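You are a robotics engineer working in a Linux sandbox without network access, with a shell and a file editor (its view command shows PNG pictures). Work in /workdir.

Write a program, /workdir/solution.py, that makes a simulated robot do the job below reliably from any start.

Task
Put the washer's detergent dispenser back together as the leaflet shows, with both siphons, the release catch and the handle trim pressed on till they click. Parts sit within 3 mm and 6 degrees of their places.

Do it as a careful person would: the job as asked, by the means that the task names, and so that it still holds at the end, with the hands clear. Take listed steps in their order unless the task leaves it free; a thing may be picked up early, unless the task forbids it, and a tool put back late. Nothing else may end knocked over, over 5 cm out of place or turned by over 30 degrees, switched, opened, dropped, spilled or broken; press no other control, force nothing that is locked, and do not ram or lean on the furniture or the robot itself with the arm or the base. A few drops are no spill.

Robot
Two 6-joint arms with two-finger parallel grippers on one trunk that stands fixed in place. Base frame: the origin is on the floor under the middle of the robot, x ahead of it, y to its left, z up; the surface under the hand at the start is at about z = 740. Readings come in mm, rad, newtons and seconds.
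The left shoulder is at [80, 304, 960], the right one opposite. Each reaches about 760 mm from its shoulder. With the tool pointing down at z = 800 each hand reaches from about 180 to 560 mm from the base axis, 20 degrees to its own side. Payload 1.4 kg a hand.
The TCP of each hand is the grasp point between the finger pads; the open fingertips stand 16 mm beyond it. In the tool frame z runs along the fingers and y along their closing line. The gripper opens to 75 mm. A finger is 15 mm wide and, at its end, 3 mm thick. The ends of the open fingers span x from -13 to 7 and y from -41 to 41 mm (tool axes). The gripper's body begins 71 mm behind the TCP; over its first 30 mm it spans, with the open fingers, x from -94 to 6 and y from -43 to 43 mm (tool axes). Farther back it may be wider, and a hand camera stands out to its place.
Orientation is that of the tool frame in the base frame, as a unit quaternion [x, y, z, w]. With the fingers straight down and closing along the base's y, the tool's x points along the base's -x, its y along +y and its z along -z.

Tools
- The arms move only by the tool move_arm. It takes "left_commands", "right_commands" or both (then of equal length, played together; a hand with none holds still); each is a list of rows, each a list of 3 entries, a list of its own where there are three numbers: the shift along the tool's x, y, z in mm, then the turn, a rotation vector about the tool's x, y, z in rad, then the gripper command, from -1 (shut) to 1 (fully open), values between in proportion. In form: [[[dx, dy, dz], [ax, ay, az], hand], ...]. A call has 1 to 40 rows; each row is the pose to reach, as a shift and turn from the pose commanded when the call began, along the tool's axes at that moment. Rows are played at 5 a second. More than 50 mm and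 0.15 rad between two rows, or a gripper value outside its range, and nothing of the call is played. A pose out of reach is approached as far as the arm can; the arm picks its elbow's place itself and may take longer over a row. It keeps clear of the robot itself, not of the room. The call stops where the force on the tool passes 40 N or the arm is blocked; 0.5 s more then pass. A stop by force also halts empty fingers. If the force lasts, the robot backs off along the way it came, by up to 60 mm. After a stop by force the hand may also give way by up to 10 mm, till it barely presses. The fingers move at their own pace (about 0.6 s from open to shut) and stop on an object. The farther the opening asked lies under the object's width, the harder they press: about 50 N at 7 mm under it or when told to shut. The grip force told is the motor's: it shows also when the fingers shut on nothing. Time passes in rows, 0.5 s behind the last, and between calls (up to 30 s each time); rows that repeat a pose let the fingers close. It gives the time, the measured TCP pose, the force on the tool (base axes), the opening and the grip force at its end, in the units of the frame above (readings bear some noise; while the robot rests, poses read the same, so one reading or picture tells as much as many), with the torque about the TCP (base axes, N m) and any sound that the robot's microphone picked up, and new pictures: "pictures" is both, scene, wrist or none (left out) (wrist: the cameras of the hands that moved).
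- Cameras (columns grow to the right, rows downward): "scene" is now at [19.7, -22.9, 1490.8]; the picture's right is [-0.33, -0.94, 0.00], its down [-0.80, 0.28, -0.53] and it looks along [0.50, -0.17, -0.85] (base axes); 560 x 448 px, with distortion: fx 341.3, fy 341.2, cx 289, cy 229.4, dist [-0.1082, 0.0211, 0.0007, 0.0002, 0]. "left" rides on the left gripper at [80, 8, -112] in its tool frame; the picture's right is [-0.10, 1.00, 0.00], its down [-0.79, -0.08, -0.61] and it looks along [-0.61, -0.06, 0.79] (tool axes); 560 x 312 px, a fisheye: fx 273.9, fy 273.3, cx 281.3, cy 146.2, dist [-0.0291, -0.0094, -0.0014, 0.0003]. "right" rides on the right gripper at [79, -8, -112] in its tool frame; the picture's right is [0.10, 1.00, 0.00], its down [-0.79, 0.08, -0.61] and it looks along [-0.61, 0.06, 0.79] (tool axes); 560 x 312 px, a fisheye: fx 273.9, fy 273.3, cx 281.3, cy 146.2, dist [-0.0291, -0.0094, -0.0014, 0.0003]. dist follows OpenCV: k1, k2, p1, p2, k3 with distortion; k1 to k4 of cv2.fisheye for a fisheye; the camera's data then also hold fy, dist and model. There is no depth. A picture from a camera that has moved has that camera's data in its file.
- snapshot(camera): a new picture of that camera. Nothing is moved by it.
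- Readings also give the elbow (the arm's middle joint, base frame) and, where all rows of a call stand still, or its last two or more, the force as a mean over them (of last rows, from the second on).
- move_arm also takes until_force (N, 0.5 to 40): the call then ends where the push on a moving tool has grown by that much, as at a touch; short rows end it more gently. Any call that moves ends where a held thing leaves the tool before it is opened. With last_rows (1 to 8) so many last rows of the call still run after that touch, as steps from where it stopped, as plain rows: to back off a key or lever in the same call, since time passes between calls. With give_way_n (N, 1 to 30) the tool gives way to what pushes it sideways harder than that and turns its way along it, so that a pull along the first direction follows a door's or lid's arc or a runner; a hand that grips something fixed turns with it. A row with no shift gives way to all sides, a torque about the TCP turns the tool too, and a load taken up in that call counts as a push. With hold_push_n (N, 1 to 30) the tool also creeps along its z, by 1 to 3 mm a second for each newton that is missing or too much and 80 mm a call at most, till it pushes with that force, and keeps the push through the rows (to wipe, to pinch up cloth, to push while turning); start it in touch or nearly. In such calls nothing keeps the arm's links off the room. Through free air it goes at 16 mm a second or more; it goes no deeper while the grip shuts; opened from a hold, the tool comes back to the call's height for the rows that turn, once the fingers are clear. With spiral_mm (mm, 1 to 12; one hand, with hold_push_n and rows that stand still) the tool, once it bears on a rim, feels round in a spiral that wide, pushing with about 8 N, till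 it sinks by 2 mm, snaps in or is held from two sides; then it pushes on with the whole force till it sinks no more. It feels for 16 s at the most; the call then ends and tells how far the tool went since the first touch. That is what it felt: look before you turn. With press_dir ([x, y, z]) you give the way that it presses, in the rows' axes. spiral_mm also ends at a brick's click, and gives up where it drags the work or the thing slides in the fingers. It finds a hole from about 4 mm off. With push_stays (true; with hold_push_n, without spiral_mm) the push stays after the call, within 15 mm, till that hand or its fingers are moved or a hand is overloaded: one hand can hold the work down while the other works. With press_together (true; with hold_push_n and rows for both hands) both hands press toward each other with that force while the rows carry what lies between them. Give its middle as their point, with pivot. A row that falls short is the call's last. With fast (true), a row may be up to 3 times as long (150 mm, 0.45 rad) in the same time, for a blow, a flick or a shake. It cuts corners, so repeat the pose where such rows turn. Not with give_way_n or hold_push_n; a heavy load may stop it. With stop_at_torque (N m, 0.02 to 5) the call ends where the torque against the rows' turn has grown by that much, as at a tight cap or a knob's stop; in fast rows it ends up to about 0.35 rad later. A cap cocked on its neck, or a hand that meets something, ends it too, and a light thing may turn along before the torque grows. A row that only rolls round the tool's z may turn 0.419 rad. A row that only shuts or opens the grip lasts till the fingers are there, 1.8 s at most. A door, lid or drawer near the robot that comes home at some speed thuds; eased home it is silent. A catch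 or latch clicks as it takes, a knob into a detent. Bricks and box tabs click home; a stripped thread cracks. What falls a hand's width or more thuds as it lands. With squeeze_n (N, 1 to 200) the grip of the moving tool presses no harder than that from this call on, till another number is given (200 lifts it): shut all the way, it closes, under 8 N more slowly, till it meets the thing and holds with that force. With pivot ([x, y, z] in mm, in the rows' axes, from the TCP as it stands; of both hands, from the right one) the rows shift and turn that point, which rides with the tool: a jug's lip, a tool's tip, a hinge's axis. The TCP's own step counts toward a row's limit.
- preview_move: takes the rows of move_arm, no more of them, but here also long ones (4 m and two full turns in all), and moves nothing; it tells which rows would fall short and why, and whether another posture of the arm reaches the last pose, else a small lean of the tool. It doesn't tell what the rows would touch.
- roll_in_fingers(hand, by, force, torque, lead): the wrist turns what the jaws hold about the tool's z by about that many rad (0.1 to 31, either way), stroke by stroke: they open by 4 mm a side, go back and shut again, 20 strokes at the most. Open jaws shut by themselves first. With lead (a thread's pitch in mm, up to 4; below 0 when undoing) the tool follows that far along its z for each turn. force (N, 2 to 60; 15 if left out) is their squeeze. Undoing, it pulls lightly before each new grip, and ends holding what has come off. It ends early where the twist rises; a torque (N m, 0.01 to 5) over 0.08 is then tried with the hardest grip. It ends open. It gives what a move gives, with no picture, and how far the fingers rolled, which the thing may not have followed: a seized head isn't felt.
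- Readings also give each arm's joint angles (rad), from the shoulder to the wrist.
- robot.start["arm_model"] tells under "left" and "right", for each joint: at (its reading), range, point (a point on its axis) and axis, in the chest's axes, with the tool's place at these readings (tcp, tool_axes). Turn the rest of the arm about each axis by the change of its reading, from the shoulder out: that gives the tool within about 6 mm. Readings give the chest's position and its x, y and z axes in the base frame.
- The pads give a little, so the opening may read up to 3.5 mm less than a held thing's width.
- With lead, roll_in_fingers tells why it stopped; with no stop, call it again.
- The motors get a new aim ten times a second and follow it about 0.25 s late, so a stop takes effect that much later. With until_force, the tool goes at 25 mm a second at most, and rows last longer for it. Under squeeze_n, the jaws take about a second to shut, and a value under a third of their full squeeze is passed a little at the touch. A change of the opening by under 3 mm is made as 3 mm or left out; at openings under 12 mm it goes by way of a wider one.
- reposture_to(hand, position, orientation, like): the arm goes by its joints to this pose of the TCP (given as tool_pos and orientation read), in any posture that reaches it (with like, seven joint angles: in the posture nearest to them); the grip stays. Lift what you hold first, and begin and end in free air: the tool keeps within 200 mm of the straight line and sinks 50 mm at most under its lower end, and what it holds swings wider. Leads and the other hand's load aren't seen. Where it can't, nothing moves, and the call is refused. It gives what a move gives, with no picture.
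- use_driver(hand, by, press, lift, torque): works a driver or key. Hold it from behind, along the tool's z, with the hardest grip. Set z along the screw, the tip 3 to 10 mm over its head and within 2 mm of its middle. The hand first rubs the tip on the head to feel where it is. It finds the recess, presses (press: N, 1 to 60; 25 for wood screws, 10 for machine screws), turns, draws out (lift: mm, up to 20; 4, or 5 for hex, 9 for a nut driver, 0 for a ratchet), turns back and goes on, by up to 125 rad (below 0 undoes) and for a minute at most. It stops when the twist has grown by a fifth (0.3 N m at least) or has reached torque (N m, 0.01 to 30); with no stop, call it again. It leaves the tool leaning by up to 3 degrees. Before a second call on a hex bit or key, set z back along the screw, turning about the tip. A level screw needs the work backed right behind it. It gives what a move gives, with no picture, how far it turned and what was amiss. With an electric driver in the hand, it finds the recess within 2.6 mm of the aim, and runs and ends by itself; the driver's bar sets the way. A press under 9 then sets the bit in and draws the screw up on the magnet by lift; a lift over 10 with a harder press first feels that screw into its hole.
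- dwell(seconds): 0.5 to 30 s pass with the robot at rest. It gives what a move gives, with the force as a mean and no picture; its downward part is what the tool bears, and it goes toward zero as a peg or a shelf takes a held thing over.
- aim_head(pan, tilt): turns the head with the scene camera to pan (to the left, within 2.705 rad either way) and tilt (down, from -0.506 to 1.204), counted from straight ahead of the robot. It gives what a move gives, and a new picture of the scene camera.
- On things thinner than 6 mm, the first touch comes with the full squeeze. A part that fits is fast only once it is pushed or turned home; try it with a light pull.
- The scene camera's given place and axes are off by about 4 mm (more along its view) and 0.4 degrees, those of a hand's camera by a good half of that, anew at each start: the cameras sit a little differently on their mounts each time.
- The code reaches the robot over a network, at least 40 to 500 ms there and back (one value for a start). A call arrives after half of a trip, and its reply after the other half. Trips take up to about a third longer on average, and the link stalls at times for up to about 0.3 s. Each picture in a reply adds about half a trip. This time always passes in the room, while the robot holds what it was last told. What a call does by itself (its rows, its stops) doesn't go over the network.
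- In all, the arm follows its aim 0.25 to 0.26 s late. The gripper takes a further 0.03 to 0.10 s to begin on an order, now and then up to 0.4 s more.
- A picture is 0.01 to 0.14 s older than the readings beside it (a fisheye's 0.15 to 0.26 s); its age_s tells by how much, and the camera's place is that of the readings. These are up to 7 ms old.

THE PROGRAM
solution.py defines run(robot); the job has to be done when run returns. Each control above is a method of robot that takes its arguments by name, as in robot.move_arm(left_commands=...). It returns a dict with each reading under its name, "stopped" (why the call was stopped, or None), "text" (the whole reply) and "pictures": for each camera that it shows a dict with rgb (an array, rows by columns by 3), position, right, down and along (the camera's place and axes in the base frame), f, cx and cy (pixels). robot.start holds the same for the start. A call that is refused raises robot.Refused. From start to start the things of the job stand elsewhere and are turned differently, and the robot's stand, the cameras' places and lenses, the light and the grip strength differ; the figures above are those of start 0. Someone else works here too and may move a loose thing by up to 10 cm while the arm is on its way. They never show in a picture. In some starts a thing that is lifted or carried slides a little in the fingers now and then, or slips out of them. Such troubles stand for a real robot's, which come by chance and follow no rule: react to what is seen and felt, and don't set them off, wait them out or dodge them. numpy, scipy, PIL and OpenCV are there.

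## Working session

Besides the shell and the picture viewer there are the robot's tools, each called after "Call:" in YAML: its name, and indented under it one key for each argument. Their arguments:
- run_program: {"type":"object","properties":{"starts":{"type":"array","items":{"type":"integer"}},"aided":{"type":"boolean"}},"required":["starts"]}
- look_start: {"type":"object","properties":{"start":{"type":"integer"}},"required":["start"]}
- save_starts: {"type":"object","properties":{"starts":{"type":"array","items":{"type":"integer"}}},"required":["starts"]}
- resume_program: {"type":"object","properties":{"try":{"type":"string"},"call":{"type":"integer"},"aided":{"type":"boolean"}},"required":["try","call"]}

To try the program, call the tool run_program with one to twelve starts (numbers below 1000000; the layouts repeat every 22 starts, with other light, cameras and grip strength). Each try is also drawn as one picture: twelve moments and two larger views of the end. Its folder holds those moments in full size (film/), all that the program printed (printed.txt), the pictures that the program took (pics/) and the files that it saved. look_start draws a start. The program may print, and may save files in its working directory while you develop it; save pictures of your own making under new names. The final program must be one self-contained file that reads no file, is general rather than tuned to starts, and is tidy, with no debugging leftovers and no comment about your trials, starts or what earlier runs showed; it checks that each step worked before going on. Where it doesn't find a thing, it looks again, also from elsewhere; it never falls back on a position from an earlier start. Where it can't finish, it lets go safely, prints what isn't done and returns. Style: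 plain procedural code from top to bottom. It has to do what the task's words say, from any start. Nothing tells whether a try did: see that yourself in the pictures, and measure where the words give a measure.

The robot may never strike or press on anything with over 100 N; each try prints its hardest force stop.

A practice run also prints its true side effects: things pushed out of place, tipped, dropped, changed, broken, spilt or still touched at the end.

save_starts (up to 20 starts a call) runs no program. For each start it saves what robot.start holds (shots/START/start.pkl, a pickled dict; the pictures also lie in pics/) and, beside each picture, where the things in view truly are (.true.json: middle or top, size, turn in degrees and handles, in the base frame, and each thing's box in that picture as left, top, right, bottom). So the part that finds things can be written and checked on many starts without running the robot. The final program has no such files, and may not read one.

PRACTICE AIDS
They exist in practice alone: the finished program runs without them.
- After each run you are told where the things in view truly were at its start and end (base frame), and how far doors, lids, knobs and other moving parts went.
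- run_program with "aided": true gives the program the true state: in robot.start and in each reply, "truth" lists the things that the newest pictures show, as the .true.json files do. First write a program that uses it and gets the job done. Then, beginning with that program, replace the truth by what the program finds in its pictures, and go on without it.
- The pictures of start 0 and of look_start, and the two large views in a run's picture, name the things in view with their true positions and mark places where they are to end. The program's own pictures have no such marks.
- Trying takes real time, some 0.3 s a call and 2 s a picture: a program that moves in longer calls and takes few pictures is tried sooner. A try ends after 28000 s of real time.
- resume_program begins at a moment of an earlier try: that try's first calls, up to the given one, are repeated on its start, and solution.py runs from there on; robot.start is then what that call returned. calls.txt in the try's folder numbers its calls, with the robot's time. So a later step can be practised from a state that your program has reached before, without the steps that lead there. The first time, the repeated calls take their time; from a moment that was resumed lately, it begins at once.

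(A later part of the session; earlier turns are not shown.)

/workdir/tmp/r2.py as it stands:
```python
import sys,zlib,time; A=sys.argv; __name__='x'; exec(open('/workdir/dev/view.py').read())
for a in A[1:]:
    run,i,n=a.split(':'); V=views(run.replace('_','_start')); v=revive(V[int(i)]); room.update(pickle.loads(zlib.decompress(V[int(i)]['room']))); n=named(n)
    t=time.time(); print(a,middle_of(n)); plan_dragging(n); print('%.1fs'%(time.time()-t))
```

```bash
cd /workdir && cat src/p5*.py src/p6*.py
```

```text
# ---------------------------------------------------------------- keeping track of things

places = {}
seated = {}
# The filter's state: the drift of each arm and the pose of each landmark.
OWN = {'left': slice(0, 9), 'right': slice(9, 18), 'dispenser': slice(18, 24), 'rest': slice(24, 30)}
landmarks = {}
doubt = np.zeros((30, 30))


def wake(robot):
    note(robot.start)
    for hand, state in hands.items():
        state.update(aim=state['read'], opening=75.0, load=None, grip=None, short=False, looks=0, drift=np.zeros(9))
        state.update(camera=inv(state['read']) @ make_view(robot.start['pictures'][hand])['pose'], mount_known=spread(2.5, 0.01))
        q = joints_for(hand, pose(arm_base(hand) + (380, 0, -130), DOWN))[0]
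        levers = np.array([(tool_for(hand, q + nudge) - tool_for(hand, q))[:3, 3] / 1e-4 for nudge in np.eye(6) * 1e-4]).T
        causes = np.block([[np.eye(6), np.zeros((6, 3))], [-levers, np.eye(3)]]) * np.repeat((1.3 * DEG, 2.5 * DEG, 3.0), 3)
        doubt[OWN[hand], OWN[hand]] = causes @ causes.T


def place(name, T):
    places[name] = T
    if name == 'dispenser':
        places.update({part: T @ seat for part, seat in seated.items()})


def middle_of(name):
    return apply(places[name], SHAPE[name]['middle'])


def find_mount(hand, view):
    """Corrects the camera's place on the hand by the outline of the open fingers."""
    state = hands[hand]
    prior = inv(state['camera'])
    T, fit, told = refine(view, 'fingers', prior, prior, state['mount_known'], (12, 10, 7, 5, 3, 2, 1.5))
    if fit > 0.6:
        state['camera'], state['mount_known'] = inv(T), state['mount_known'] + told


def hand_view(robot, hand, reply):
    """The picture of the hand's camera, with its true pose and with the gripper as a screen."""
    state = hands[hand]
    if hand not in reply.get('pictures', {}):
        reply = note(robot.snapshot(camera=hand))
    view = make_view(reply['pictures'][hand])
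    if state['width'] > 74.5 and state['mount_known'][2, 2] < 3:
        find_mount(hand, view)
    view.update(hand=hand, pose=tool(hand) @ state['camera'], gripper=gripper_screens(state['camera'], state['width']))
    if state['load']:
        place(state['load'], tool(hand) @ state['held'])
    return view


def set_screens(view, name):
    """Makes everything but the named thing a screen in this view."""
    view['screens'] = list(view.get('gripper', []))
    for other, T in places.items():
        if name == 'dispenser' and other in seated:
            view['screens'].append(('rider', seated[other], SHAPE[other]['opaque']))
        elif other != name:
            view['screens'].append(('boxes', inv(T) @ view['pose'], SHAPE[other]['opaque']))


def best_fit(view, name, guesses, frame, reach, millimetres, degrees):
    """The best fit within reach mm of guesses that are sure to so many mm and degrees in a frame.

    Gives the pose, how well it fits and what the picture tells of it.
    """
    to_camera = inv(view['pose'])
    guesses, frame = [to_camera @ T for T in guesses], to_camera @ frame
    pixels = reach * view['f'] / np.linalg.norm(apply(guesses[0], SHAPE[name]['middle']))
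    fits = [(guesses[0], 0.0, np.zeros((6, 6)))]
    for _, T, guess in search(view, name, guesses, spread(millimetres, 1, frame)[:3, :3], pixels, 1.0 + pixels / 20)[:3]:
        fits.append(refine(view, name, T, guess, spread(millimetres, degrees, inv(guess) @ frame)))
        if fits[-1][1] > 0.85:
            break
    T, fit, told = max(fits, key=lambda item: item[1])
    return view['pose'] @ T, fit, told


def lengthwise_evidence(view, T):
    """What speaks for the dispenser's place along its long walls: its end walls and the coloured parts in it."""
    T = inv(view['pose']) @ T
    point, pixel, normal, border, _ = outline(view, 'dispenser', T)
    ends, evidence = np.abs(np.abs(point[:, 1]) - 93.5) < 1.6, 0.0
    if ends.any():
        offset, weight = edge_offsets(view, 'dispenser', pixel[ends], normal[ends], border[ends], 1.5)
        evidence = np.sum((np.abs(offset) < 0.8) * np.clip(3 * weight, 0, 1)) / 300
    for name in seated.keys() & HUES.keys():
        top = SHAPE[name]['skin'][SHAPE[name]['skin'][:, 2] + PARTS[name][0][2] > 50][::5]
        pixel = project(view, apply(T @ seated[name], top))
        evidence += 0.5 * np.sum(sample(likeness(view, name), pixel) * in_picture(view, pixel)) / len(top) if len(top) else 0
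    return evidence


def see(view, name, reach=6.0, turns=(0,), loose=1.0, enough=0.5):
    """Looks for a thing that rests near its known place; notes the place and gives how well it fits."""
    set_screens(view, name)
    frame, sure = pose(middle_of(name)), (np.array((2.5, 2.5, 1.5)) * loose, (0.6 * loose, 0.6 * loose, 5))
    best = best_fit(view, name, [turned(places[name], Z * angle * DEG, middle_of(name)) for angle in turns], frame, reach, *sure)
    along = (inv(places[name]) @ best[0])[1, 3]
    if name == 'dispenser' and (abs(along) > 3 or (reach > 6 and best[1] < 0.9)):
        steps = [step for step in (0, -6, 6, -13, 13) if abs(step) < reach]
        found = [best] + [best_fit(view, name, [best[0] @ pose(Y * (step - along))], frame, 2, *sure) for step in steps]
        best = max(found, key=lambda item: item[1] + lengthwise_evidence(view, item[0]) - abs((inv(places[name]) @ item[0])[1, 3]) / (12 * reach))
    T, fit, view['told'] = best
    if fit > enough:
        place(name, T)
    return fit


def see_load(view, in_full_sight=True, just_taken=False):
    """Measures how the held thing sits in the fingers, where it may have slid down or turned; gives how well it fits."""
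    state, now = hands[view['hand']], tool(view['hand'])
    name, grip, to_camera = state['load'], state['grip'], inv(state['camera'])
    set_screens(view, name)
    firm = spread((0.6, 0.5, 1.5), (0.5, 0.7, 0.5), inv(grip))
    T, fit, _ = refine(view, name, to_camera @ state['held'], to_camera @ grip, firm, (4, 3, 2, 2, 1.5))
    T = view['pose'] @ T
    for angles, wanted in (((0,), 0.9 if just_taken else 0.7), (range(-30, 31, 5), 0.55)):
        if fit < wanted and in_full_sight:
            guesses = [now @ pose(axes=turn(Y * angle * DEG)) @ grip for angle in angles]
            slid, better, _ = best_fit(view, name, guesses, now, 12, (1.5, 0.6, 3), (0.8, 1 + 2 * (len(angles) > 1), 0.8))
            shown = [outline(view, name, inv(view['pose']) @ guess)[3].sum() for guess in (T, slid)]
            rise = (apply(slid, SHAPE[name]['middle']) - apply(T, SHAPE[name]['middle']))[2]
            LOG('    slid? %.2f %.2f' % (fit, better), shown, fmt(inv(now) @ slid @ inv(grip)))  # DEV
            if better > 0.7 and better * min(shown[1] / max(shown[0], 1), 1) > fit + 0.1 and (just_taken or rise < 0.5 or fit < 0.35):
                LOG('    SLID')  # DEV
                T, fit, state['grip'] = slid, better, inv(now) @ slid
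    if fit > 0.45:
        state['held'] = inv(now) @ T
    place(name, now @ state['held'])
    return fit


def learn_drift(view, name, expected):
    """One step of a Kalman filter that learns the joints' errors from a landmark that has just been seen."""
    hand, own, T = view['hand'], OWN[name], places[name]
    state, seen = hands[hand], inv(view['pose']) @ T
    off = to_step(inv(landmarks.get(name, expected)) @ T)
    if name not in landmarks or (state['looks'] > 2 and (np.linalg.norm(off[:2]) > 9 or abs(off[5]) > 6 * DEG)):
        mat = 1.5 * (name == 'dispenser')
        landmarks[name] = pose((*expected[:2, 3], TABLE_Z + mat), turn(aligning(expected[:3, 2], Z)) @ expected[:3, :3])
        doubt[own], doubt[:, own] = 0, 0
        doubt[own, own] = inv(spread((15, 15, 0.5 + mat), (0.2 + mat / 4, 0.2 + mat / 4, 5)))

    def miss(change):
        camera = true_pose_at(hand, state['read'], state['drift'] + change[OWN[hand]]) @ state['camera']
        return to_step(inv(landmarks[name] @ to_pose(change[own])) @ camera @ seen)

    base = miss(np.zeros(30))
    rates = np.stack([(miss(nudge) - base) / 1e-4 for nudge in np.eye(30) * 1e-4], 1)
    noise = inv(view['told'] + spread(50, 20)) + inv(spread(1.5, 0.3))
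    gain = doubt @ rates.T @ inv(rates @ doubt @ rates.T + noise)
    change = -gain @ base
    doubt[:] -= gain @ rates @ doubt
    for side in hands:
        hands[side]['drift'] = hands[side]['drift'] + change[OWN[side]]
    for mark in landmarks:
        landmarks[mark] = landmarks[mark] @ to_pose(change[OWN[mark]])
    state['looks'] += 1
    view['pose'] = tool(hand) @ state['camera']
    place(name, view['pose'] @ seen)


def see_landmarks(view):
    """Learns from the dispenser and the slotted rest where they are near and in good sight.

    As long as little is known of the arm's errors, its camera may point some degrees off in any way.
    """
    eye = view['pose'][:3, 3]
    for name in ('dispenser', 'rest'):
        if name in places and np.linalg.norm(middle_of(name) - eye) < 340:
            expected = places[name]
            set_screens(view, name)
            if outline(view, name, inv(view['pose']) @ expected)[4] > 0.3:
                if hands[view['hand']]['looks'] < 3:
                    guesses = [turned(expected, (np.array(k) - 3) * 4 * DEG, eye) for k in np.ndindex(7, 7, 7)]
                    place(name, best_fit(view, name, guesses, pose(middle_of(name)), 22, 12, 3)[0])
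                if see(view, name, 14, (-4, 0, 4), 3, 0.75) > 0.75:
                    learn_drift(view, name, expected)
                else:
                    place(name, expected)


# ---------------------------------------------------------------- the room

CELL, MAP_CORNER, MAP_SHAPE = 2.0, np.array([-100.0, -900.0]), (620, 900)
GRID = np.dstack([*(np.indices(MAP_SHAPE) * CELL + MAP_CORNER[:, None, None] + CELL / 2), np.full(MAP_SHAPE, TABLE_Z)])
room = {'bare': np.zeros(MAP_SHAPE, bool), 'floor': np.full(MAP_SHAPE, TABLE_Z + 160, np.float32)}
ruled_out = []


def cells(points):
    index = ((points[..., :2] - MAP_CORNER) / CELL).astype(int)
    return np.clip(index[..., 0], 0, MAP_SHAPE[0] - 1), np.clip(index[..., 1], 0, MAP_SHAPE[1] - 1)


def disc(radius):
    size = 2 * int(round(radius / CELL)) + 1
    return cv2.getStructuringElement(cv2.MORPH_ELLIPSE, (size, size))


def hull_of(mask):
    return cv2.fillConvexPoly(np.zeros(mask.shape, np.uint8), cv2.convexHull(cv2.findNonZero(mask.astype(np.uint8))), 1) > 0


def ground_under(points):
    """The cells under the hull of some points."""
    mask = np.zeros(MAP_SHAPE, bool)
    mask[cells(points)] = True
    return hull_of(mask)


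def blue_of_table(view):
    blue = cv2.GaussianBlur(view['log'][..., 2] - view['log'][..., 0], (0, 0), 1) > 0.2
    _, labels, sizes, _ = cv2.connectedComponentsWithStats(cv2.morphologyEx(blue.astype(np.uint8), cv2.MORPH_OPEN, disc(4)))
    return labels == 1 + sizes[1:, cv2.CC_STAT_AREA].argmax()


def see_table(view):
    """Notes where the table is bare and how far it goes. Beyond it and the robot there may be walls."""
    pixels = project(view, apply(inv(view['pose']), GRID.reshape(-1, 3))).reshape(*MAP_SHAPE, 2)
    room['bare'] |= (sample(blue_of_table(view).astype(np.float32), pixels) > 0.5) & in_picture(view, pixels)
    room['table'] = hull_of(room['bare'])
    x, y = GRID[..., 0], np.abs(GRID[..., 1])
    room['floor'] = np.where(hull_of(room['table'] | ((x < 300) & (y < 530))), TABLE_Z, 1400).astype(np.float32)
    room['floor'][(x < 160) & (y < 410)] = 895


def heights(things, floor=None):
    """The height of whatever stands on each cell."""
    top = (room['floor'] if floor is None else floor).copy()
    for name, T in things.items():
        points = apply(T, SHAPE[name]['skin'])
        np.maximum.at(top, cells(points), points[:, 2].astype(np.float32))
    return top


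def resting(name, up, yaw, spot):
    """The pose of a thing that rests with its middle over a spot: on the table, on the slotted rest or in the dispenser."""
    R, level = turn(Z * yaw) @ turn(aligning(np.array(up, float) + 1e-9 * X, Z)), TABLE_Z
    if name in PARTS and is_over('rest', spot):
        level += 6
    elif name in PARTS and is_over('dispenser', spot):
        level = places['dispenser'][2, 3] + 3
    middle, lowest = R @ SHAPE[name]['middle'], (SHAPE[name]['corners'] @ R[2]).min()
    return pose((spot[0] - middle[0], spot[1] - middle[1], level - lowest), R)


def is_over(base, spot, margin=0):
    return base in places and (np.abs(apply(inv(places[base]), (*spot[:2], TABLE_Z))[:2]) < SHAPE[base]['size'][:2] / 2 + margin).all()


def is_over_dispenser(name):
    x, y, _ = apply(inv(places['dispenser']), middle_of(name)) if name in PARTS and 'dispenser' in places else np.full(3, np.inf)
    return abs(x) < 78 and -112 < y < 95


def is_on_guide(name):
    return is_over_dispenser(name) and np.linalg.norm(apply(inv(places['dispenser']), middle_of(name))[:2] - PARTS[name][0][:2]) < 8


def settled(name, T):
    """The nearest of a thing's ways to rest."""
    R = T[:3, :3]
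    if name in SIPHONS and abs(R[2, 2]) < 0.7:
        R = np.array([Z, unit(np.cross(R[:, 2], Z)), unit(R[:, 2] * (1, 1, 0))]).T
    elif name in PLATES and R[2, 1] < -0.7:
        R = R @ HALF_TURN[:3, :3]
    up = max(RESTS[name], key=lambda up: R[2] @ up)
    spin = turn(aligning(R @ up, Z)) @ R @ resting(name, up, 0, (0, 0))[:3, :3].T
    return resting(name, up, np.arctan2(spin[1, 0], spin[0, 0]), apply(T, SHAPE[name]['middle']))


def settle(name):
    place(name, settled(name, places[name]))


def is_propped(name, T):
    """Whether a part at this pose lies on or against something, rather than in one of its ways to rest."""
    rest, middle = settled(name, T), SHAPE[name]['middle']
    axis = 2 if name in SIPHONS else slice(3)
    tilt = np.abs(np.abs(T[2, axis]) - np.abs(rest[2, axis])).max()
    return name in PARTS and (tilt > 0.12 or apply(T - rest, middle)[2] > 12)


def unexplained(view, name):
    """A map of where the picture shows something of the thing's colour that isn't yet known."""
    like, table = likeness(view, name), blue_of_table(view)
    weight = like.copy() if name in HUES else (~table & (like > np.median(like[table]) + 0.4)).astype(np.float32)
    known = [(T, SHAPE[other]['corners']) for other, T in places.items()
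             if other != name and (other != 'rest' or name == 'handle trim') and (name not in HUES or other == 'leaflet')]
    if name in HUES and 'dispenser' in places:
        known += [(places['dispenser'], skin((x - 8, x + 8, y - 8, y + 8, low, high), 99)) for x, y, _, low, high in POSTS if name in SIPHONS]
    for T, corners in known:
        cv2.fillConvexPoly(weight, cv2.convexHull(project(view, apply(inv(view['pose']) @ T, corners)).astype(np.int32)), 0)
    return weight


def likely_spots(view, name):
    """Points over the table where the thing may be."""
    width = np.sort(SHAPE[name]['size'])[1] * view['f'] / (view['pose'][2, 3] - TABLE_Z + 100)
    weight = cv2.GaussianBlur(unexplained(view, name) * hull_of(blue_of_table(view)), (0, 0), min(width / 4, 3 if name in HUES else 8))
    level, least, spots = TABLE_Z + min(SHAPE[name]['size'][2] / 2, 130), max(0.04, 0.25 * weight.max()), []
    while weight.max() > least and len(spots) < 24:
        pixel = cv2.minMaxLoc(weight)[3]
        cv2.circle(weight, pixel, int(np.clip(width / 2, 9, 30)), 0, -1)
        ray, eye = view['pose'][:3, :3] @ rays(view, pixel), view['pose'][:3, 3]
        if ray[2] < -0.3:
            spots.append(eye + ray * (level - eye[2]) / ray[2])
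    return spots


def may_lie(name, T):
    """Whether a thing may lie so: not under or behind the leaflet or in the dispenser's walls, nor where it was sought in vain."""
    middle = apply(T, SHAPE[name]['middle'])
    x, y, _ = apply(inv(places['leaflet']), middle) if name != 'leaflet' and 'leaflet' in places else np.full(3, np.inf)
    if name in PARTS and is_over('dispenser', middle, 20):
        if within(SHAPE['dispenser']['bulk'], apply(inv(places['dispenser']) @ T, SHAPE[name]['edges'][:, 0])).mean() > 0.25:
            return False
    return not (abs(x) < 235 and y > -15) and all(np.linalg.norm(middle - spot) > 25 for spot in ruled_out)


def locate(view, name, spots, reach, ups):
    """Tries every turn of the thing, in each way to rest, within reach mm of the spots; gives the best fit and its pose."""
    set_screens(view, name)
    to_camera, size = inv(view['pose']), SHAPE[name]['size'].max()
    scale = view['f'] / np.linalg.norm(spots[0] - view['pose'][:3, 3])
    step, count = np.clip(max(size / 25, reach / 20) * scale, 1.2, 6), 36 if size > 80 else 18
    fits, level = [(0.0, 0.0, resting(name, ups[0], 0, spots[0]))], spread((30, 30, 2), 1, to_camera)[:3, :3]
    for up in ups:
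        guesses = [to_camera @ resting(name, up, yaw, spot) for spot in spots for yaw in np.arange(count) * 2 * np.pi / count]
        found = [view['pose'] @ T for _, T, _ in search(view, name, guesses, level, reach * scale, step)]
        for T in [T for T in found if may_lie(name, T)][:8 if len(ups) == 1 else 5]:
            middle = apply(T, SHAPE[name]['middle'])
            turns = [turned(T, Z * angle / count, middle) for angle in (-2, 0, 2)]
            T, fit, _ = best_fit(view, name, turns, pose(middle), 6 / scale, (8, 8, 2), (0.8, 0.8, 5))
            fits.append((fit + sum(row[0] for row in search(view, name, [to_camera @ T], level, 0, 1.5)), fit, T))
    return max(fits, key=lambda item: item[0])[1:]


def colour_patch(view, name):
    """The pixels of a large patch of a part's colour that lies on the table near its known place."""
    if (name, 'patch') not in view['maps']:
        _, labels, sizes, centres = cv2.connectedComponentsWithStats((unexplained(view, name) > 0.5).astype(np.uint8))
        eye, sight = view['pose'][:3, 3], rays(view, centres) @ view['pose'][:3, :3].T
        spots, sizes = eye + sight * (TABLE_Z + 30 - eye[2]) / np.minimum(sight[:, 2:], -0.01), np.r_[0, sizes[1:, cv2.CC_STAT_AREA]]
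        away = np.linalg.norm(spots - middle_of(name), axis=1)
        merit = np.minimum(sizes, 2000) / (60 + away) * ((sizes > 150) & (away < 160) & room['table'][cells(spots)])
        view['maps'][name, 'patch'] = np.argwhere((labels > 0) & (labels == merit.argmax()))[:, ::-1]
    return view['maps'][name, 'patch']


def credible(view, name, fit, T):
    """A fit with its pose, rated lower where it leaves much of the part's colour unexplained, or little of the trim in sight."""
    seen = inv(view['pose']) @ T
    if name == 'handle trim':
        fit *= min(1, outline(view, name, seen)[4] / 0.6)
    elif name in HUES and len(colour_patch(view, name)):
        points, (u, v) = apply(seen, SHAPE[name]['skin'][::3]), colour_patch(view, name).T
        pixels = project(view, points[~screened(view, seen, points)]).astype(np.int32)
        covered = np.zeros(view['rgb'].shape[:2], np.uint8)
        if len(pixels):
            cv2.fillConvexPoly(covered, cv2.convexHull(pixels), 1)
        fit *= min(1, 0.2 + covered[v, u].mean())
    return fit, T


def colour_shows(view, name):
    """Whether a part's colour fills much of its outline, as it does also where gloss hides its edges."""
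    pixels = project(view, apply(inv(view['pose']) @ places[name], SHAPE[name]['skin'][::7]))
    return name in HUES and np.mean(sample(likeness(view, name), pixels) * in_picture(view, pixels)) > 0.4


def poses_like(view, name, patch, attitudes):
    """For each attitude the pose in which the thing is about as wide as a patch of pixels in all directions, the likest first."""
    eye, sight = view['pose'][:3, 3], rays(view, patch) @ view['pose'][:3, :3].T
    ahead = unit(sight.mean(0))
    ways = turn(np.arange(16)[:, None] * ahead * np.pi / 8) @ unit(np.cross(ahead, X))
    points = SHAPE[name]['edges'][::3, 0] if name in SIPHONS else SHAPE[name]['corners']
    points, far = (points - SHAPE[name]['middle']) @ np.swapaxes(attitudes, 1, 2), (TABLE_Z + 40 - eye[2]) / ahead[2]
    seen, model = (sight @ ways.T / (sight @ ahead)[:, None]).max(0), (points @ ways.T / (far + points @ ahead)[..., None]).max(1)
    centred = np.eye(16) - ways @ ways.T / 8
    scale = model @ centred @ seen / np.sum(model @ centred * model, 1)
    rest = seen - scale[:, None] * model
    middle = eye + (ahead + rest @ ways / 8) * far / scale[:, None]
    height = middle[:, 2] + points[..., 2].min(1) - TABLE_Z
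    order = np.argsort(np.abs(rest @ centred).mean(1) + (np.abs(height - 32) > 45))
    return pose(middle - attitudes @ SHAPE[name]['middle'], attitudes)[order]


def locate_propped(view, name):
    """Fits a coloured part to its patch, level on the dispenser's rim or in any attitude; gives the best fit and its pose."""
    patch, eye, to_camera, fits = colour_patch(view, name), view['pose'][:3, 3], inv(view['pose']), []
    level = np.array([resting(name, up, yaw, (0, 0))[:3, :3] for up in RESTS[name] for yaw in np.arange(72) * np.pi / 36])
    guesses = [(T, 0.12, 10, 10) for T in poses_like(view, name, patch, Rotation.random(4000, random_state=0).as_matrix())[:24]]
    for T in poses_like(view, name, patch, level)[:24]:
        middle, rise = apply(T, SHAPE[name]['middle']), places['dispenser'][2, 3] + 50 - apply(T, SHAPE[name]['corners'])[:, 2].min()
        if abs(rise) < 20 and is_over('dispenser', middle, 10):
            guesses.append((shifted(T, (middle - eye) * rise / (middle - eye)[2]), 0, 2, 4))
    props = obstacles(all_but(name))[1]
    for T, unlikely, millimetres, degrees in guesses:
        known = spread((8, 8, millimetres), (degrees, degrees, 10), inv(T) @ pose(apply(T, SHAPE[name]['middle'])))
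        T, fit, _ = refine(view, name, to_camera @ T, to_camera @ T, known, (8, 6, 4, 3, 2, 2, 1.5))
        T = view['pose'] @ T
        points = apply(T, SHAPE[name]['edges'][:, 0])
        borne = (props[cells(points)] > np.maximum(points[:, 2] - 8, TABLE_Z)).any()
        unlikely += 0.2 * (name == 'softener cover' and T[2, 2] < 0)
        fits.append(credible(view, name, (fit - unlikely) * borne * may_lie(name, T), T))
    return max(fits, key=lambda item: item[0])


def see_room(view, names):
    """Looks for the named things in a picture that shows much of the table."""
    for name in names:
        spots, reach = likely_spots(view, name), np.clip(np.sort(SHAPE[name]['size'])[1] / 2, 14, 70)
        best = 0.5
        for ups in (RESTS[name][:1], RESTS[name][1:]):
            if spots and ups and best < 0.7:
                fit, T = locate(view, name, spots, reach, ups)
                if fit > best:
                    best, places[name] = fit + 0.1 * (fit < 0.6), T
                    settle(name)
        LOG('room', name, '%.2f' % best, middle_of(name) if name in places else None)  # DEV
    plates = [middle_of(name) for name in PLATES if name in places]
    if 'rest' in names and 'rest' in places and plates and apply(inv(places['rest']), plates)[:, 1].mean() > 0:
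        places['rest'] = places['rest'] @ HALF_TURN
```

```bash
cd /workdir && cat src/p7*.py
```

```text
# ---------------------------------------------------------------- planning

def finger_outline():
    """Points on one finger, with y counted outward from its pad."""
    points = []
    for z in (16, 12, 8, 4, 0, -4, -9, -14, -20, -26, -32, -38, -44, -50):
        back, thick = np.interp(-z, -FINGER[:, 0], FINGER[:, 1]), 2 + 0.39 * (16 - z)
        points += [(back, 0, z), (7.2, 0, z)] + [(x, thick, z) for x in np.linspace(back, 7.2, int((7.2 - back) / 9) + 2)]
    return np.array(points)


FINGER_POINTS = finger_outline()
PAD_POINTS = np.array([(x, 0, z) for x in (-4, -1, 2, 5) for z in (16, 14, 12, 9, 6)])
BODY_POINTS = np.concatenate([skin((-98, 8, -52, 52, -100, -56), 22), skin((66, 96, -22, 22, -130, -98), 22),
                              skin((8, 66, -20, 20, -125, -104), 30), skin((-85, 0, -40, 40, -260, -130), 45)])
DISPENSER_GROUND = skin((-96, 96, -112, 96, 0, 0), 12)
STEP_COST, HARD_TO_TAKE = 1.2, 5.5
LEAST_STEEP = -0.3  # how far down the fingers have to point at least
grasps = {}
attempts = {}  # for the steps 'take' and 'seat' on a thing: the hand and its axes in each attempt since the last that worked


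def finger_points(openings):
    points = FINGER_POINTS + np.asarray(openings, float)[..., None, None] * Y / 2
    return np.concatenate([points, points * (1, -1, 1)], -2)


def grasps_of(name):
    """All ways to hold a thing: the tool's pose in the thing's frame, the point held, the width there and a cost."""
    if name not in grasps:
        found = []
        for point, axis, width, cost in HOLDS[name]:
            for closing in (np.array(axis), -np.array(axis)):
                back = Y if closing[2] else Z
                for angle in np.arange(-180, 180, 10) if name in HOLLOW or closing[2] else np.arange(-130, 131, 10):
                    R = np.array([np.cross(back, closing), closing, -back]).T @ turn(Y * angle * DEG)
                    for depth in (2, 4.5, 7, 10):
                        T = pose(point + R[:, 2] * (depth - 16), R)
                        points = np.concatenate([finger_points(width + 4), finger_points(width + 16), BODY_POINTS])
                        if not within(SHAPE[name]['bulk'] + (-1.2, 1.2) * 3, apply(T, points)).any():
                            found.append((T, point, width, cost + 0.03 * (10 - depth)))
        grasps[name] = dict(zip(('tool', 'point', 'width', 'cost'), map(np.array, zip(*found))))
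    return grasps[name]


def obstacles(things):
    """Height maps in which the things are widened by a little and by a good margin."""
    top = heights(things)
    return cv2.dilate(top, disc(2)), cv2.dilate(top, disc(12))


def all_but(*names):
    return {name: T for name, T in places.items() if name not in names}


def headroom(points, top):
    return (points[..., 2] - top[cells(points)]).min(-1)


def postures(hand, target, leans, sides, rolls):
    """The tool's axes for an arm that points at a target, leaned outward and aside and rolled by so many degrees."""
    swing = turn(Z * np.arctan2(*(target - arm_base(hand))[1::-1]))
    return np.array([swing @ turn(-Y * lean * DEG) @ turn(X * side * DEG) @ DOWN @ turn(Z * roll * DEG)
                     for lean in leans for side in sides for roll in rolls])


def arm_cost(hand, T, lift):
    """How awkward it is for the arm to reach these tool poses and to rise from them."""
    joints, margin = room_to_move(hand, T)
    margin = np.minimum(margin, room_to_move(hand, shifted(T, Z * lift))[1])
    lean, across = np.arccos(np.clip(-T[..., 2, 2], -1, 1)), np.clip(np.abs(joints[..., 0]) - 0.85, 0, 2) / 0.4
    return np.where(margin > 0.06, (lean / (55 * DEG)) ** 2 + across ** 2 + 1.2 * np.clip(1 - margin / 0.3, 0, 1) ** 2, np.inf)


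def crowding(T, widths, maps, gaps):
    """How tight it is round the hand at these poses, and by how much the fingers can best open there."""
    costs, best = np.full(len(T), np.inf), np.zeros(len(T))
    for first in range(0, len(T), 500):
        some = np.arange(first, min(first + 500, len(T)))
        body = headroom(apply(T[some], BODY_POINTS), maps[1])
        some, body = some[body > 6], body[body > 6]
        for gap in gaps:
            points = apply(T[some], finger_points(np.minimum(widths[some] + gap, 75)))
            free = headroom(points, maps[0]) > 1.0
            some, body, points = some[free], body[free], points[free]
            costs[some] = 0.4 * (headroom(points, maps[1]) < 0) + 0.5 * np.clip(1 - body / 25, 0, 1) + 0.05 * (gaps[-1] - gap)
            best[some] = gap
    return costs, best


def off_the_table(T, widths, most):
    """These poses of the tool, raised by so much at most to keep its fingertips off the table."""
    return shifted(T, Z * np.clip(TABLE_Z + 1.2 - apply(T, finger_points(widths + 8))[..., 2].min(1), 0, most)[:, None])


def slim_bite(name, by, tools):
    """A cost for grasps, with the tool at these poses in the thing's frame, in which a pad gets little more than an edge."""
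    grasp, boxes = grasps_of(name), SHAPE[name]['bulk']
    point, across = grasp['point'][by, None], np.abs(grasp['tool'][by, None, :3, 1]) < 0.9
    held = ((point > boxes[:, 0::2] - 1) & (point < boxes[:, 1::2] + 1)).all(-1)
    wanted = np.minimum(np.where(across, (boxes[:, 1::2] - boxes[:, 0::2]) / 2, np.inf).min(-1), 8)
    bites = []
    for sign in (-1, 1):
        pad = apply(tools, PAD_POINTS + sign * Y * grasp['width'][by, None, None] / 2)[:, :, None]
        inside = np.where(across[:, None], np.minimum(pad - boxes[:, 0::2], boxes[:, 1::2] - pad), np.inf).min(-1).max(1)
        bites.append(np.where(held, inside / wanted, -1).max(1))
    return 8 * np.clip(1 - np.minimum(*bites), 0, 2) ** 2


def from_above(name, thing, propped):
    """The grasps in which the fingers point down. They close level too, unless there may be room under the thing."""
    T = thing @ grasps_of(name)['tool']
    return np.nonzero((T[:, 2, 2] < LEAST_STEEP) & ((np.abs(T[:, 2, 1]) < 0.06) | propped | (name == 'front panel')))[0]


def failures(step, name, T):
    """For each hand and pose of the tool: how often a step on a thing has failed with the tool turned about so."""
    return sum(np.equal(list(hands), hand)[:, None] & (np.sum(axes * T[..., :3, :3], (-2, -1)) > 1 + 2 * np.cos(30 * DEG))
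               for hand, axes in attempts.get((step, name), ()))


def holding_costs(name, poses, maps, lift=45, propped=False):
    """For each hand, pose of the thing and grasp: the cost of holding it so. Also the gap for the fingers."""
    grasp = grasps_of(name)
    costs, gap = np.full((2, len(poses), len(grasp['cost'])), np.inf, np.float32), np.zeros((len(poses), len(grasp['cost'])), np.float32)
    for at, thing in enumerate(poses):
        T, by = thing @ grasp['tool'], from_above(name, thing, propped)
        arm = np.array([arm_cost(hand, T[by], lift) for hand in hands])
        by, arm = by[np.isfinite(arm).any(0)], arm[:, np.isfinite(arm).any(0)]
        T = off_the_table(T[by], grasp['width'][by], 7) if name in PLATES else T[by]
        tight, gap[at, by] = crowding(T, grasp['width'][by], maps, (8, 16, 24))
        costs[:, at, by] = arm + tight + grasp['cost'][by] / 2
    return costs, gap


def picking_costs(name, maps):
    """For each hand and grasp: the cost of taking the thing from its place, the tool's pose on it and the opening.

    Out at the arm's reach the fingers may meet a loose thing askew; it then turns into line as they shut.
    A plate that lies flat is taken by the very tips.
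    """
    grasp, place = grasps_of(name), places[name]
    lift, propped = 55 if name in PLATES else 40, is_propped(name, place)
    costs, gap = holding_costs(name, place[None], maps, lift, propped)
    T = place @ grasp['tool']
    tools = inv(place) @ off_the_table(T, grasp['width'], 7 * (name in PLATES))
    costs, tools, opening = costs[:, 0], np.array([tools] * 2), np.array([grasp['width'] + gap[0]] * 2)
    usable = from_above(name, place, propped)
    yaws, tilts = (np.union1d(angles, np.negative(angles)) for angles in SKEWS.get(name, ((0,), (0,))))
    point, along = apply(place, grasp['point'][usable]), unit(np.cross(T[usable, :3, 1], Z))
    for awkward, yaw, tilt in sorted((0.8 + (yaw / 25) ** 2 + (tilt / 15) ** 2, yaw, tilt) for yaw in yaws for tilt in tilts):
        if awkward > costs.min() + 2.4:
            break
        R = turn(Z * yaw * DEG) @ turn(along * tilt * DEG)
        askew = pose(point - (R @ point[..., None])[..., 0], R) @ T[usable]
        wide = grasp['width'][usable] + 0.5 * (abs(yaw) + abs(tilt))
        askew = off_the_table(askew, wide, 7 if name in PLATES else 2.5 + abs(tilt) / 6)
        tight, gap = crowding(askew, wide, maps, (8, 16))
        slim = slim_bite(name, usable, inv(place) @ askew)
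        for k, hand in enumerate(hands):
            cost = arm_cost(hand, askew, lift) + tight + grasp['cost'][usable] / 2 + awkward + slim
            better = cost < costs[k, usable]
            chosen = usable[better]
            costs[k, chosen], tools[k, chosen], opening[k, chosen] = cost[better], inv(place) @ askew[better], (wide + gap)[better]
    return costs + failures('take', name, place @ tools), tools, np.minimum(opening, 75)


def seats_of(name):
    """The poses in the dispenser's frame in which the part is home."""
    count = 12 if name in SIPHONS else 1 if name == 'front panel' else 2
    return pose(PARTS[name][0], turn(np.arange(count)[:, None] * Z * 2 * np.pi / count))


def seat_crowding(name):
    """For each seat and grasp: how tight it is round the hand in the dispenser, and the gap that the fingers can open by."""
    body, order, grasp = pose((500, 0, TABLE_Z)), list(PARTS), grasps_of(name)
    things = {other: body @ seats_of(other)[0] for other in order[:order.index(name)]}
    top = heights(dict(things, dispenser=body), np.full(MAP_SHAPE, TABLE_Z, np.float32))
    T = shifted((body @ seats_of(name)[:, None] @ grasp['tool']).reshape(-1, 4, 4), -Z * 4)
    costs, gap = np.full(len(T), np.inf), np.zeros(len(T))
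    upright = T[:, 2, 2] < (-0.9 if name in CLICKING else -0.5)
    widths = np.tile(grasp['width'], len(seats_of(name)))[upright]
    costs[upright], gap[upright] = crowding(T[upright], widths, (cv2.dilate(top, disc(1)), cv2.dilate(top, disc(10))), (1, 5, 9))
    costs[gap < 5] = np.inf
    return costs.reshape(-1, len(grasp['cost'])), gap.reshape(-1, len(grasp['cost']))


def seating_costs(name, bodies, maps):
    """For each hand, pose of the dispenser, seat and grasp: the cost of fitting the part so."""
    grasp, (tight, _) = grasps_of(name), seat_crowding(name)
    seat, by = np.nonzero(np.isfinite(tight))
    tools, back = np.unique((seats_of(name)[seat] @ grasp['tool'][by]).round(4) + 0.0, axis=0, return_inverse=True)
    costs = np.zeros((2, len(bodies), len(tools)), np.float32)
    for at, body in enumerate(bodies):
        T = body @ tools
        lean = np.arccos(np.clip(-T[:, 2, 2], -1, 1))
        blocked = headroom(apply(T, BODY_POINTS[::3]), maps[1]) < 6
        for k, hand in enumerate(hands):
            cost = arm_cost(hand, T, PARTS[name][1] + 35) + (lean / (30 * DEG)) ** 2
            if name in CLICKING:
                # To press, the arm needs short levers, and room toward the trunk for the pose that it is then sent to.
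                out = np.linalg.norm((T[:, :3, 3] - arm_base(hand))[:, :2], axis=-1)
                cost += (out / 480) ** 2 + np.clip((345 - T[:, 0, 3]) / 22, 0, 5) ** 2
            costs[k, at] = np.where(blocked, np.inf, cost)
    return costs[:, :, back.ravel()] + (tight[seat, by] + grasp['cost'][by]).astype(np.float32), seat, by


def footprint(name):
    low, high = SHAPE[name]['corners'].min(0), SHAPE[name]['corners'].max(0)
    return skin(np.c_[low, high], max(12, SHAPE[name]['size'].max() / 12))


def distance_to(mask):
    return cv2.distanceTransform((~mask).astype(np.uint8), cv2.DIST_L2, 3) * CELL


def room_to_take_plates():
    """The cells that a hand covers low down when it takes the plates, which may stand far out, in the easiest way."""
    mask = np.zeros(MAP_SHAPE, bool)
    for name in PLATES:
        if name in places and name not in seated:
            costs, tools, _ = picking_costs(name, obstacles(all_but('dispenser', *PARTS)))
            points = apply(places[name] @ tools[np.unravel_index(costs.argmin(), costs.shape)], BODY_POINTS)
            if np.isfinite(costs.min()) and points[:, 2].min() < TABLE_Z + 95:
                mask |= ground_under(points[points[:, 2] < TABLE_Z + 95])
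    return mask


def free_poses(name, keep_clear):
    """Ways to put the part down on bare table, with a cost for being near other things or walls."""
    space = distance_to((heights(all_but(name)) > TABLE_Z) | ~room['bare'] | keep_clear)
    spots = [(x, y) for x in range(250, 620, 45) for y in range(-495, 500, 45) if space[cells(np.array((x, y)))] > 25]
    ups = [up for up in RESTS[name] if up[2] > places[name][2, 2] - 0.3]
    poses = np.array([resting(name, up, yaw, spot) for spot in spots for up in ups for yaw in np.arange(12) * np.pi / 6]).reshape(-1, 4, 4)
    gap, walls = space[cells(apply(poses, footprint(name)))].min(1), distance_to(room['floor'] > 1000)[cells(poses[:, :3, 3])]
    costs = np.where(gap > 18, np.clip(1 - gap / 60, 0, 1) + np.clip(2.5 - walls / 60, 0, 2) + 1.5 * (name in PLATES), np.inf)
    chosen = np.random.default_rng(0).permutation(np.nonzero(np.isfinite(costs))[0])[:600]
    return poses[chosen], costs[chosen]


def cheapest_chain(pick, put, remaining, extra):
    """The first move of the cheapest chain of moves; gives its whole cost, the hand, the grasp and the pose's number.

    A chain ends at a pose for what remains to be done from there, and each pose on the way costs its extra.
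    """
    for _ in range(3):
        onward = (put + (remaining + extra)[:, None]).min(1)
        remaining = np.minimum(remaining, (put + onward[:, None]).min((0, 2)) + STEP_COST)
    total = pick[:, None] + put + (remaining + extra)[:, None]
    hand, at, by = np.unravel_index(total.argmin(), total.shape)
    return total.min(), hand, by, at


def move_of(name, picking, hand, by, goal, gap, home):
    grasp = grasps_of(name)
    return {'name': name, 'hand': list(hands)[hand], 'pick': picking[1][hand, by], 'opening': picking[2][hand, by],
            'held': grasp['tool'][by], 'point': grasp['point'][by], 'width': grasp['width'][by], 'goal': goal, 'gap': gap, 'home': home}


def plan_part(name, body, keep_clear=None):
    """The next move that brings a part toward its seat in the dispenser at this pose, or only aside from some cells."""
    maps, aside = obstacles(all_but(name)), keep_clear is not None
    picking = picking_costs(name, maps)
    seating, seat, by = seating_costs(name, body[None], obstacles(all_but('dispenser', name, *(PARTS if aside else seated))))
    seating[:, 0] += 0.7 * failures('seat', name, body @ seats_of(name)[seat] @ grasps_of(name)['tool'][by])
    direct = picking[0][:, by] + seating[:, 0]
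    best, move = np.inf, None
    if not aside and np.isfinite(direct).any():
        best, (hand, k) = direct.min(), np.unravel_index(direct.argmin(), direct.shape)
        move = move_of(name, picking, hand, by[k], seats_of(name)[seat[k]], seat_crowding(name)[1][seat[k], by[k]], True)
    if best > picking[0].min() + seating.min() + STEP_COST + 0.6 or aside:
        poses, extra = free_poses(name, room_to_take_plates() | (keep_clear if aside else False))
        if len(poses):
            put, gap = holding_costs(name, poses, maps)
            remaining = (put[:, :, by] + seating).min((0, 2)) + STEP_COST
            cost, hand, grasp, at = cheapest_chain(picking[0], put, np.minimum(remaining, 50 if aside else np.inf), extra)
            if cost < best:
                best, move = cost, move_of(name, picking, hand, grasp, poses[at], gap[at, grasp], False)
    LOG('plan', name, '%.1f' % best, describe(move))  # DEV
    return move


def fingertip_poses(name):
    """Ways to rest the shut fingertips on top of a thing, best first: rows of cost, hand and the tool's pose."""
    sides = places[name][:3, :3] * SHAPE[name]['size']
    spots = middle_of(name) + np.outer((0, -0.2, 0.2), sides[:, np.linalg.norm(sides[:2], axis=0).argmax()])
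    spots[:, 2] = cv2.dilate(heights({name: places[name]}), disc(2))[cells(spots)]
    around, whole, found = obstacles(all_but(name))[0], obstacles(places)[1], []
    for hand in hands:
        R = postures(hand, spots[0], range(0, 71, 5), (-10, 0, 10), range(-115, 116, 23))
        tips = R @ (1.5, 0, 16) * (1, 1, 0) + Z * (finger_points(0) @ R[:, 2].T).min(0)[:, None]
        for spot, off_middle in zip(spots, (0, 0.7, 0.7)):
            T = pose(spot - tips, R)
            body = headroom(apply(T, BODY_POINTS), whole)
            cost = arm_cost(hand, T, 35) + off_middle + np.clip(1 - body / 15, 0, 1)
            usable = np.isfinite(cost) & (body > 3) & (headroom(apply(T, finger_points(0)), around) > 1)
            found += [(cost[k], hand, T[k]) for k in np.nonzero(usable)[0]]
    return sorted(found, key=lambda row: row[0])[:60]


def plan_dragging(name):
    """How to draw a low thing that is hard to take to where that is easier: the hand, its pose on the thing and the way."""
    start, maps = places[name], obstacles(all_but(name))
    body, points = apply(start, footprint(name)), np.concatenate([finger_points(0), BODY_POINTS])
    hardship = picking_costs(name, maps)[0].min() + 2 * len(attempts.get(('take', name), ()))
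    if hardship < HARD_TO_TAKE or body[:, 2].max() > TABLE_Z + 40 or is_over_dispenser(name):
        return None
    best, plan, touches = np.inf, None, fingertip_poses(name)
    for way in [turn(Z * angle) @ X * length for angle in np.arange(12) * np.pi / 6 for length in (45, 90)]:
        steps = np.linspace(0.3, 1, 6)[:, None, None] * way
        if (maps[0][cells(body + steps)] > body[:, 2].min() + 3).any() or not room['table'][cells(body + 1.3 * way)].all():
            continue
        free = [row for row in touches if np.isfinite(arm_cost(row[1], shifted(row[2], way), 35))
                and headroom(apply(row[2], points) + steps, maps[0]).min() > 1]
        if free:
            cost, hand, touch = free[0]
            places[name] = shifted(start, way)
            cost += min(picking_costs(name, maps)[0].min(), 20) + 2 * np.mean(~room['bare'][cells(body + way)])
            cost += np.linalg.norm(middle_of(name) - arm_base(hand)) / 200
            places[name] = start
            if cost < best:
                best, plan = cost, (hand, inv(start) @ touch, way)
    LOG('plan drag', name, '%.1f' % best, len(touches), plan and (plan[0], lean_of(start @ plan[1]), room_to_move(plan[0], start @ plan[1]), plan[2]))  # DEV
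    return plan


def plan_laying_by(hand):
    """A free place where the hand can put down what it holds, and the gap that the fingers can open by there."""
    state = hands[hand]
    poses, costs = free_poses(state['load'], room_to_take_plates())
    T = shifted(poses, Z * 2) @ inv(state['held'])
    tight, gap = crowding(T, np.full(len(T), state['width']), obstacles(all_but(state['load'])), (8, 16, 24))
    costs = costs + tight + arm_cost(hand, T, 45)
    return (poses[costs.argmin()], gap[costs.argmin()]) if np.isfinite(costs).any() else (state['origin'], 8)


def in_the_way(mask):
    """The loose parts that lie on or by some cells."""
    space = distance_to(mask)
    return [name for name in PARTS if name in places and name not in seated and space[cells(apply(places[name], footprint(name)))].min() < 18]


def plan_dispenser(worth):
    """The next move toward the pose where the dispenser is best worked on, if that is worth so much."""
    todo, needed = [name for name in PARTS if name not in seated], room_to_take_plates()
    fixed = obstacles(all_but('dispenser', *PARTS))
    space = distance_to((fixed[0] > TABLE_Z) | ~room['table'] | needed)
    bodies = np.array([resting('dispenser', Z, yaw, (x, y)) for x in range(280, 530, 30) for y in range(-320, 321, 40)
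                       for yaw in np.arange(18) * np.pi / 9])
    bodies = np.concatenate([places['dispenser'][None], bodies[space[cells(apply(bodies, DISPENSER_GROUND))].min(1) > 12]])
    ground = cells(apply(bodies, DISPENSER_GROUND))
    work, extra = 40.0 * needed[ground].any(1), np.full(len(bodies), STEP_COST)
    for name in todo:
        seating, _, by = seating_costs(name, bodies, fixed)
        pick = picking_costs(name, obstacles(all_but(name)))[0] if name in places else np.zeros((2, len(grasps_of(name)['cost'])))
        easiest = np.minimum(pick.min(1), 8)
        regrasped = np.minimum(easiest + STEP_COST + 1, easiest[::-1] + STEP_COST + 2.5) + 3 * (name in PLATES)
        work += np.minimum((np.minimum(pick[:, by], regrasped[:, None])[:, None] + seating).min((0, 2)), 40)
        if name in places:
            gap = distance_to(ground_under(apply(places[name], footprint(name))))[ground].min(1)
            work += 0.5 * np.clip(1 - gap / 50, 0, 1)
            extra += (gap < 18) * (8 if name in PLATES else 4 if name == 'front panel' else 1.5)
    picking = picking_costs('dispenser', obstacles(all_but('dispenser')))
    put, gap = holding_costs('dispenser', bodies, fixed)
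    cost, hand, by, at = cheapest_chain(picking[0], put, work, extra)
    LOG('work pose: stay %.1f move %.1f there %.1f' % (work[0], cost, work[at]))  # DEV
    if cost + worth >= work[0]:
        return None
    move = move_of('dispenser', picking, hand, by, bodies[at], gap[at, by], False)
    LOG(describe(move))  # DEV
    return move
```

```bash
cd /workdir && cat dev/log.py && cat dev/resume.py && cat dev/r2.py && cat tmp/r6.py && ls runs | tail -14 && ls runs/034_start293 | head -20
```

```text
import pickle,time
np.set_printoptions(precision=1,suppress=True,linewidth=170)
def LOG(*a): print(*a,flush=True)
def fmt(T): e=to_step(T); return '%s%s'%(e[:3].round(1),(e[3:]/DEG).round(1))
def lean_of(T): return np.degrees(np.arccos(np.clip(-T[2,2],-1,1)))*(1 if T[2,0]<=0 else -1)
def describe(m):
    if m is None: return 'NO MOVE'
    n=m['name']; a=places[n]@m['pick']; g=(places['dispenser']@m['goal'] if m['home'] else m['goal']); b=g@m['held']
    return '%s w%d+%d lean %d->%d skew %d roll %d->%d m %.2f %.2f to %s up %s yaw %d gap %d'%(m['hand'],m['width'],m['opening']-m['width'],lean_of(a),lean_of(b),np.degrees(np.linalg.norm(to_step(inv(m['pick'])@m['held'])[3:])),
        joints_for(m['hand'],a)[0][5]/DEG,joints_for(m['hand'],b)[0][5]/DEG,joints_for(m['hand'],a)[1],joints_for(m['hand'],b)[1],'SEAT' if m['home'] else g[:2,3].round(),g[2,:3].round(),np.degrees(np.arctan2(g[1,1],g[0,1])),m['gap'])
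SHOTS=[]; TRUTH=[]; NOW=[0]
def SAID(hand,r):
    keep=[l for l in r['text'].split('\n') if l and not l.startswith(('left_','right_','chest','head pan','time:','left joints','right joints','Picture','picture'))]
    t=' | '.join(keep).replace('the force on the tool changed by as much as was asked; the commanded pose now lies on the row\'s line, as far along as the tool got','touch')
    if r['stopped'] or 'click' in t or 'heard' in t or 'reach' in t: print('   >>',t[:260],np.array(r[hand+'_force']),'t=%.0f'%r['time'],flush=True)
    NOW[0]=r['time']
    with open('calls.pkl','ab') as f: pickle.dump(dict(hand=hand,time=r['time'],aim=globals().get('SENT'),read=hands[hand]['read'],force=r[hand+'_force'],torque=r[hand+'_ft_torque'],width=hands[hand]['width'],load=hands[hand]['load']),f)
    if r.get('truth'): TRUTH[:]=r['truth']
def SHOW(view,tag):
    import zlib,copy
    d={k:v for k,v in view.items() if k not in('maps','log','colour','screens','gripper')}
    d.update(tag=tag,places=places,truth=TRUTH,hands=hands,seated=seated,landmarks=landmarks,doubt=doubt,time=NOW[0],room=zlib.compress(pickle.dumps(room),1),move=globals().get('MOVE'))
    with open('views.pkl','ab') as f: pickle.dump(d,f)
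    print('#%d'%len(SHOTS),end=' '); SHOTS.append(tag)
def restore(robot):
    import zlib,base64
    d=pickle.loads(zlib.decompress(base64.b64decode(STATE)))
    places.update(d['places']); seated.update(d['seated'])
    for h in hands: hands[h].update(d['hands'][h])
    landmarks.update(d['landmarks']); doubt[:]=d['doubt']; room.update(pickle.loads(zlib.decompress(d['room'])))
    note(robot.start); return d.get('move')
"""resume.py RUN VIEW script.py : builds solution.py with the state of that view; prints the call to resume from"""
import os,zlib,base64,sys
A=sys.argv; __name__='x'; exec(open('/workdir/dev/view.py').read())
d=views(A[1])[int(A[2])]; st={k:d[k] for k in('places','seated','hands','landmarks','doubt','room','move') if k in d}
open('/workdir/tmp/state.py','w').write('STATE=%r\n'%base64.b64encode(zlib.compress(pickle.dumps(st))))
os.system('/workdir/dev/build.sh tmp/state.py '+A[3])
run=glob.glob('/workdir/runs/%s*'%A[1])[0]
if 'time' in d: print(run,min(((abs(float(l.split()[1])-d['time']),l.strip()) for l in open(run+'/calls.txt') if l[0].isdigit())))

def run(robot):
    m=restore(robot); hand=m['hand']
    lower(robot,hand,-5)
    LOG(make_fast(robot,hand,m['goal'],m['gap']),[(t['name'],t['centre'],t['yaw']) for t in TRUTH if t['name'] in ('release catch','detergent dispenser')])
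    LOG('t=%.0f' % NOW[0])
import sys,zlib,time; A=sys.argv; __name__='x'; exec(open('/workdir/dev/view.py').read())
ims=[]; cache={}
for c in A[1:]:
    s,i,n=c.split(':'); i=int(i); n=named(n)
    if s not in cache: cache={s:views(s.replace('_','_start'))}
    V=cache[s]; v=revive(V[i]); room.update(pickle.loads(zlib.decompress(V[i]['room']))); t0=time.time()
    f,T=recognise(v,n); places[n]=T
    t=[t for t in V[min(i+3,len(V)-1)]['truth'] if t['name']==n]
    cost=picking_costs(n,obstacles(all_but(n)))[0].min()
    print(c,'%.2f'%f,middle_of(n).round(),'tilt %.0f'%np.degrees(np.arccos(T[2,2])),'PROP' if is_propped(n,T) else '','pick %.1f'%cost,'true',[(x['centre'],x['tilt']) for x in t],'%.0fs'%(time.time()-t0))
    ims.append(show(v,[n],250,c,False,False,40))
cv2.imwrite('/workdir/tmp/v.png',tile(ims,7))
032_start281
032_start282
032_start284
033_start281
034_start287
034_start289
034_start290
034_start291
034_start293
034_start295
034_start296
034_start298
034_start302
034_start305
calls.pkl
calls.txt
film
film.png
pics
printed.txt
solution.py
views.pkl
```

```bash
cd /workdir && python tmp/d2.py 034 2>&1 | cut -c1-220 | tail -60
```

```text
== 287 L1
  gelfla FAILED v121-124 h99 BiiDN [([561, 307, 759], -156, 90)]
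  blebaf OK v129-174 h102 BuiiP+iP+iSiiP+iS+ 
  fropan OK v179-231 h113 BuuiP+iP+iSiSiSiPiP+iS+ 
  hantri OK v238-253 h85 BiiS+ 
== 289 L3
  relcat OK v87-113 h101 BuiiP+iS+ 
  gelfla OK v119-138 h130 BiiS+ 
  blebaf OK v143-163 h100 BiiP+iS+ 
  fropan OK v169-194 h78 BiiP+iS+ 
== 290 L4
  gresip OK v54-82 h56 iP+iP+iS+ 
  sofcov OK v89-103 h75 BiiiS+ 
  blebaf OK v139-172 h81 BiiS+ 
  fropan OK v179-195 h101 BuuiS+ 
  hantri FAILED v200-892 h104 BuiS+BiS+BiS+BuiSiS+BuiS+BiS+BuiS+BuiS+BiS+BiS+BuuiP+uiS+BuuiS+BiS+B [([338, 490, 748], -59, 90)]
== 291 L5
  relcat OK v81-120 h99 BiiS+ 
  gelfla OK v125-140 h101 BuuiS+ 
== 293 L7
  relcat OK v91-136 h100 BiiP+iP+iP+iS+ 
  gelfla OK v143-160 h99 BuiS+ 
  blebaf FAILED v165-178 h130 Buuiuuuuuu [([466, 187, 762], 80, 90)]
  hantri FAILED v198-1102 h105 iS+BiS+BiS+BiS+BiS+BiS+BiS+BiS+BiS+BiS+BiS+BuiS+BiP+iS+BiS+B [([342, 490, 748], 89, 90)]
== 295 L9
== 296 L10
  gresip OK v48-77 h36 iPiP+iS+ 
  sofcov OK v84-98 h71 BiiS+ 
  gelfla OK v123-163 h103 BiiDiP+iP+iS+ 
  blebaf FAILED v168-193 h81 Biuuuuuu [([302, -7, 776], -62, 20)]
== 298 L12
  blusip OK v27-57 h59 iiP+iP+iS+ 
  sofcov OK v91-110 h99 BiS+ 
  gelfla OK v134-170 h100 BuuuuiP+iP+uiS+ 
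  blebaf OK v175-207 h99 BuuiiP+iS+ 
  fropan OK v215-246 h88 BiiP+iP+iS+ 
  hantri OK v259-274 h40 iiS+ 
== 302 L16
  sofcov OK v78-94 h101 BiiiS+ 
  gelfla OK v114-146 h123 BiiP+iP+iS+ 
== 305 L19
  gresip OK v51-81 h89 iP+iP+iS+ 
  sofcov OK v87-101 h94 BiiS+ 
  relcat OK v106-119 h103 BiS+ 
```

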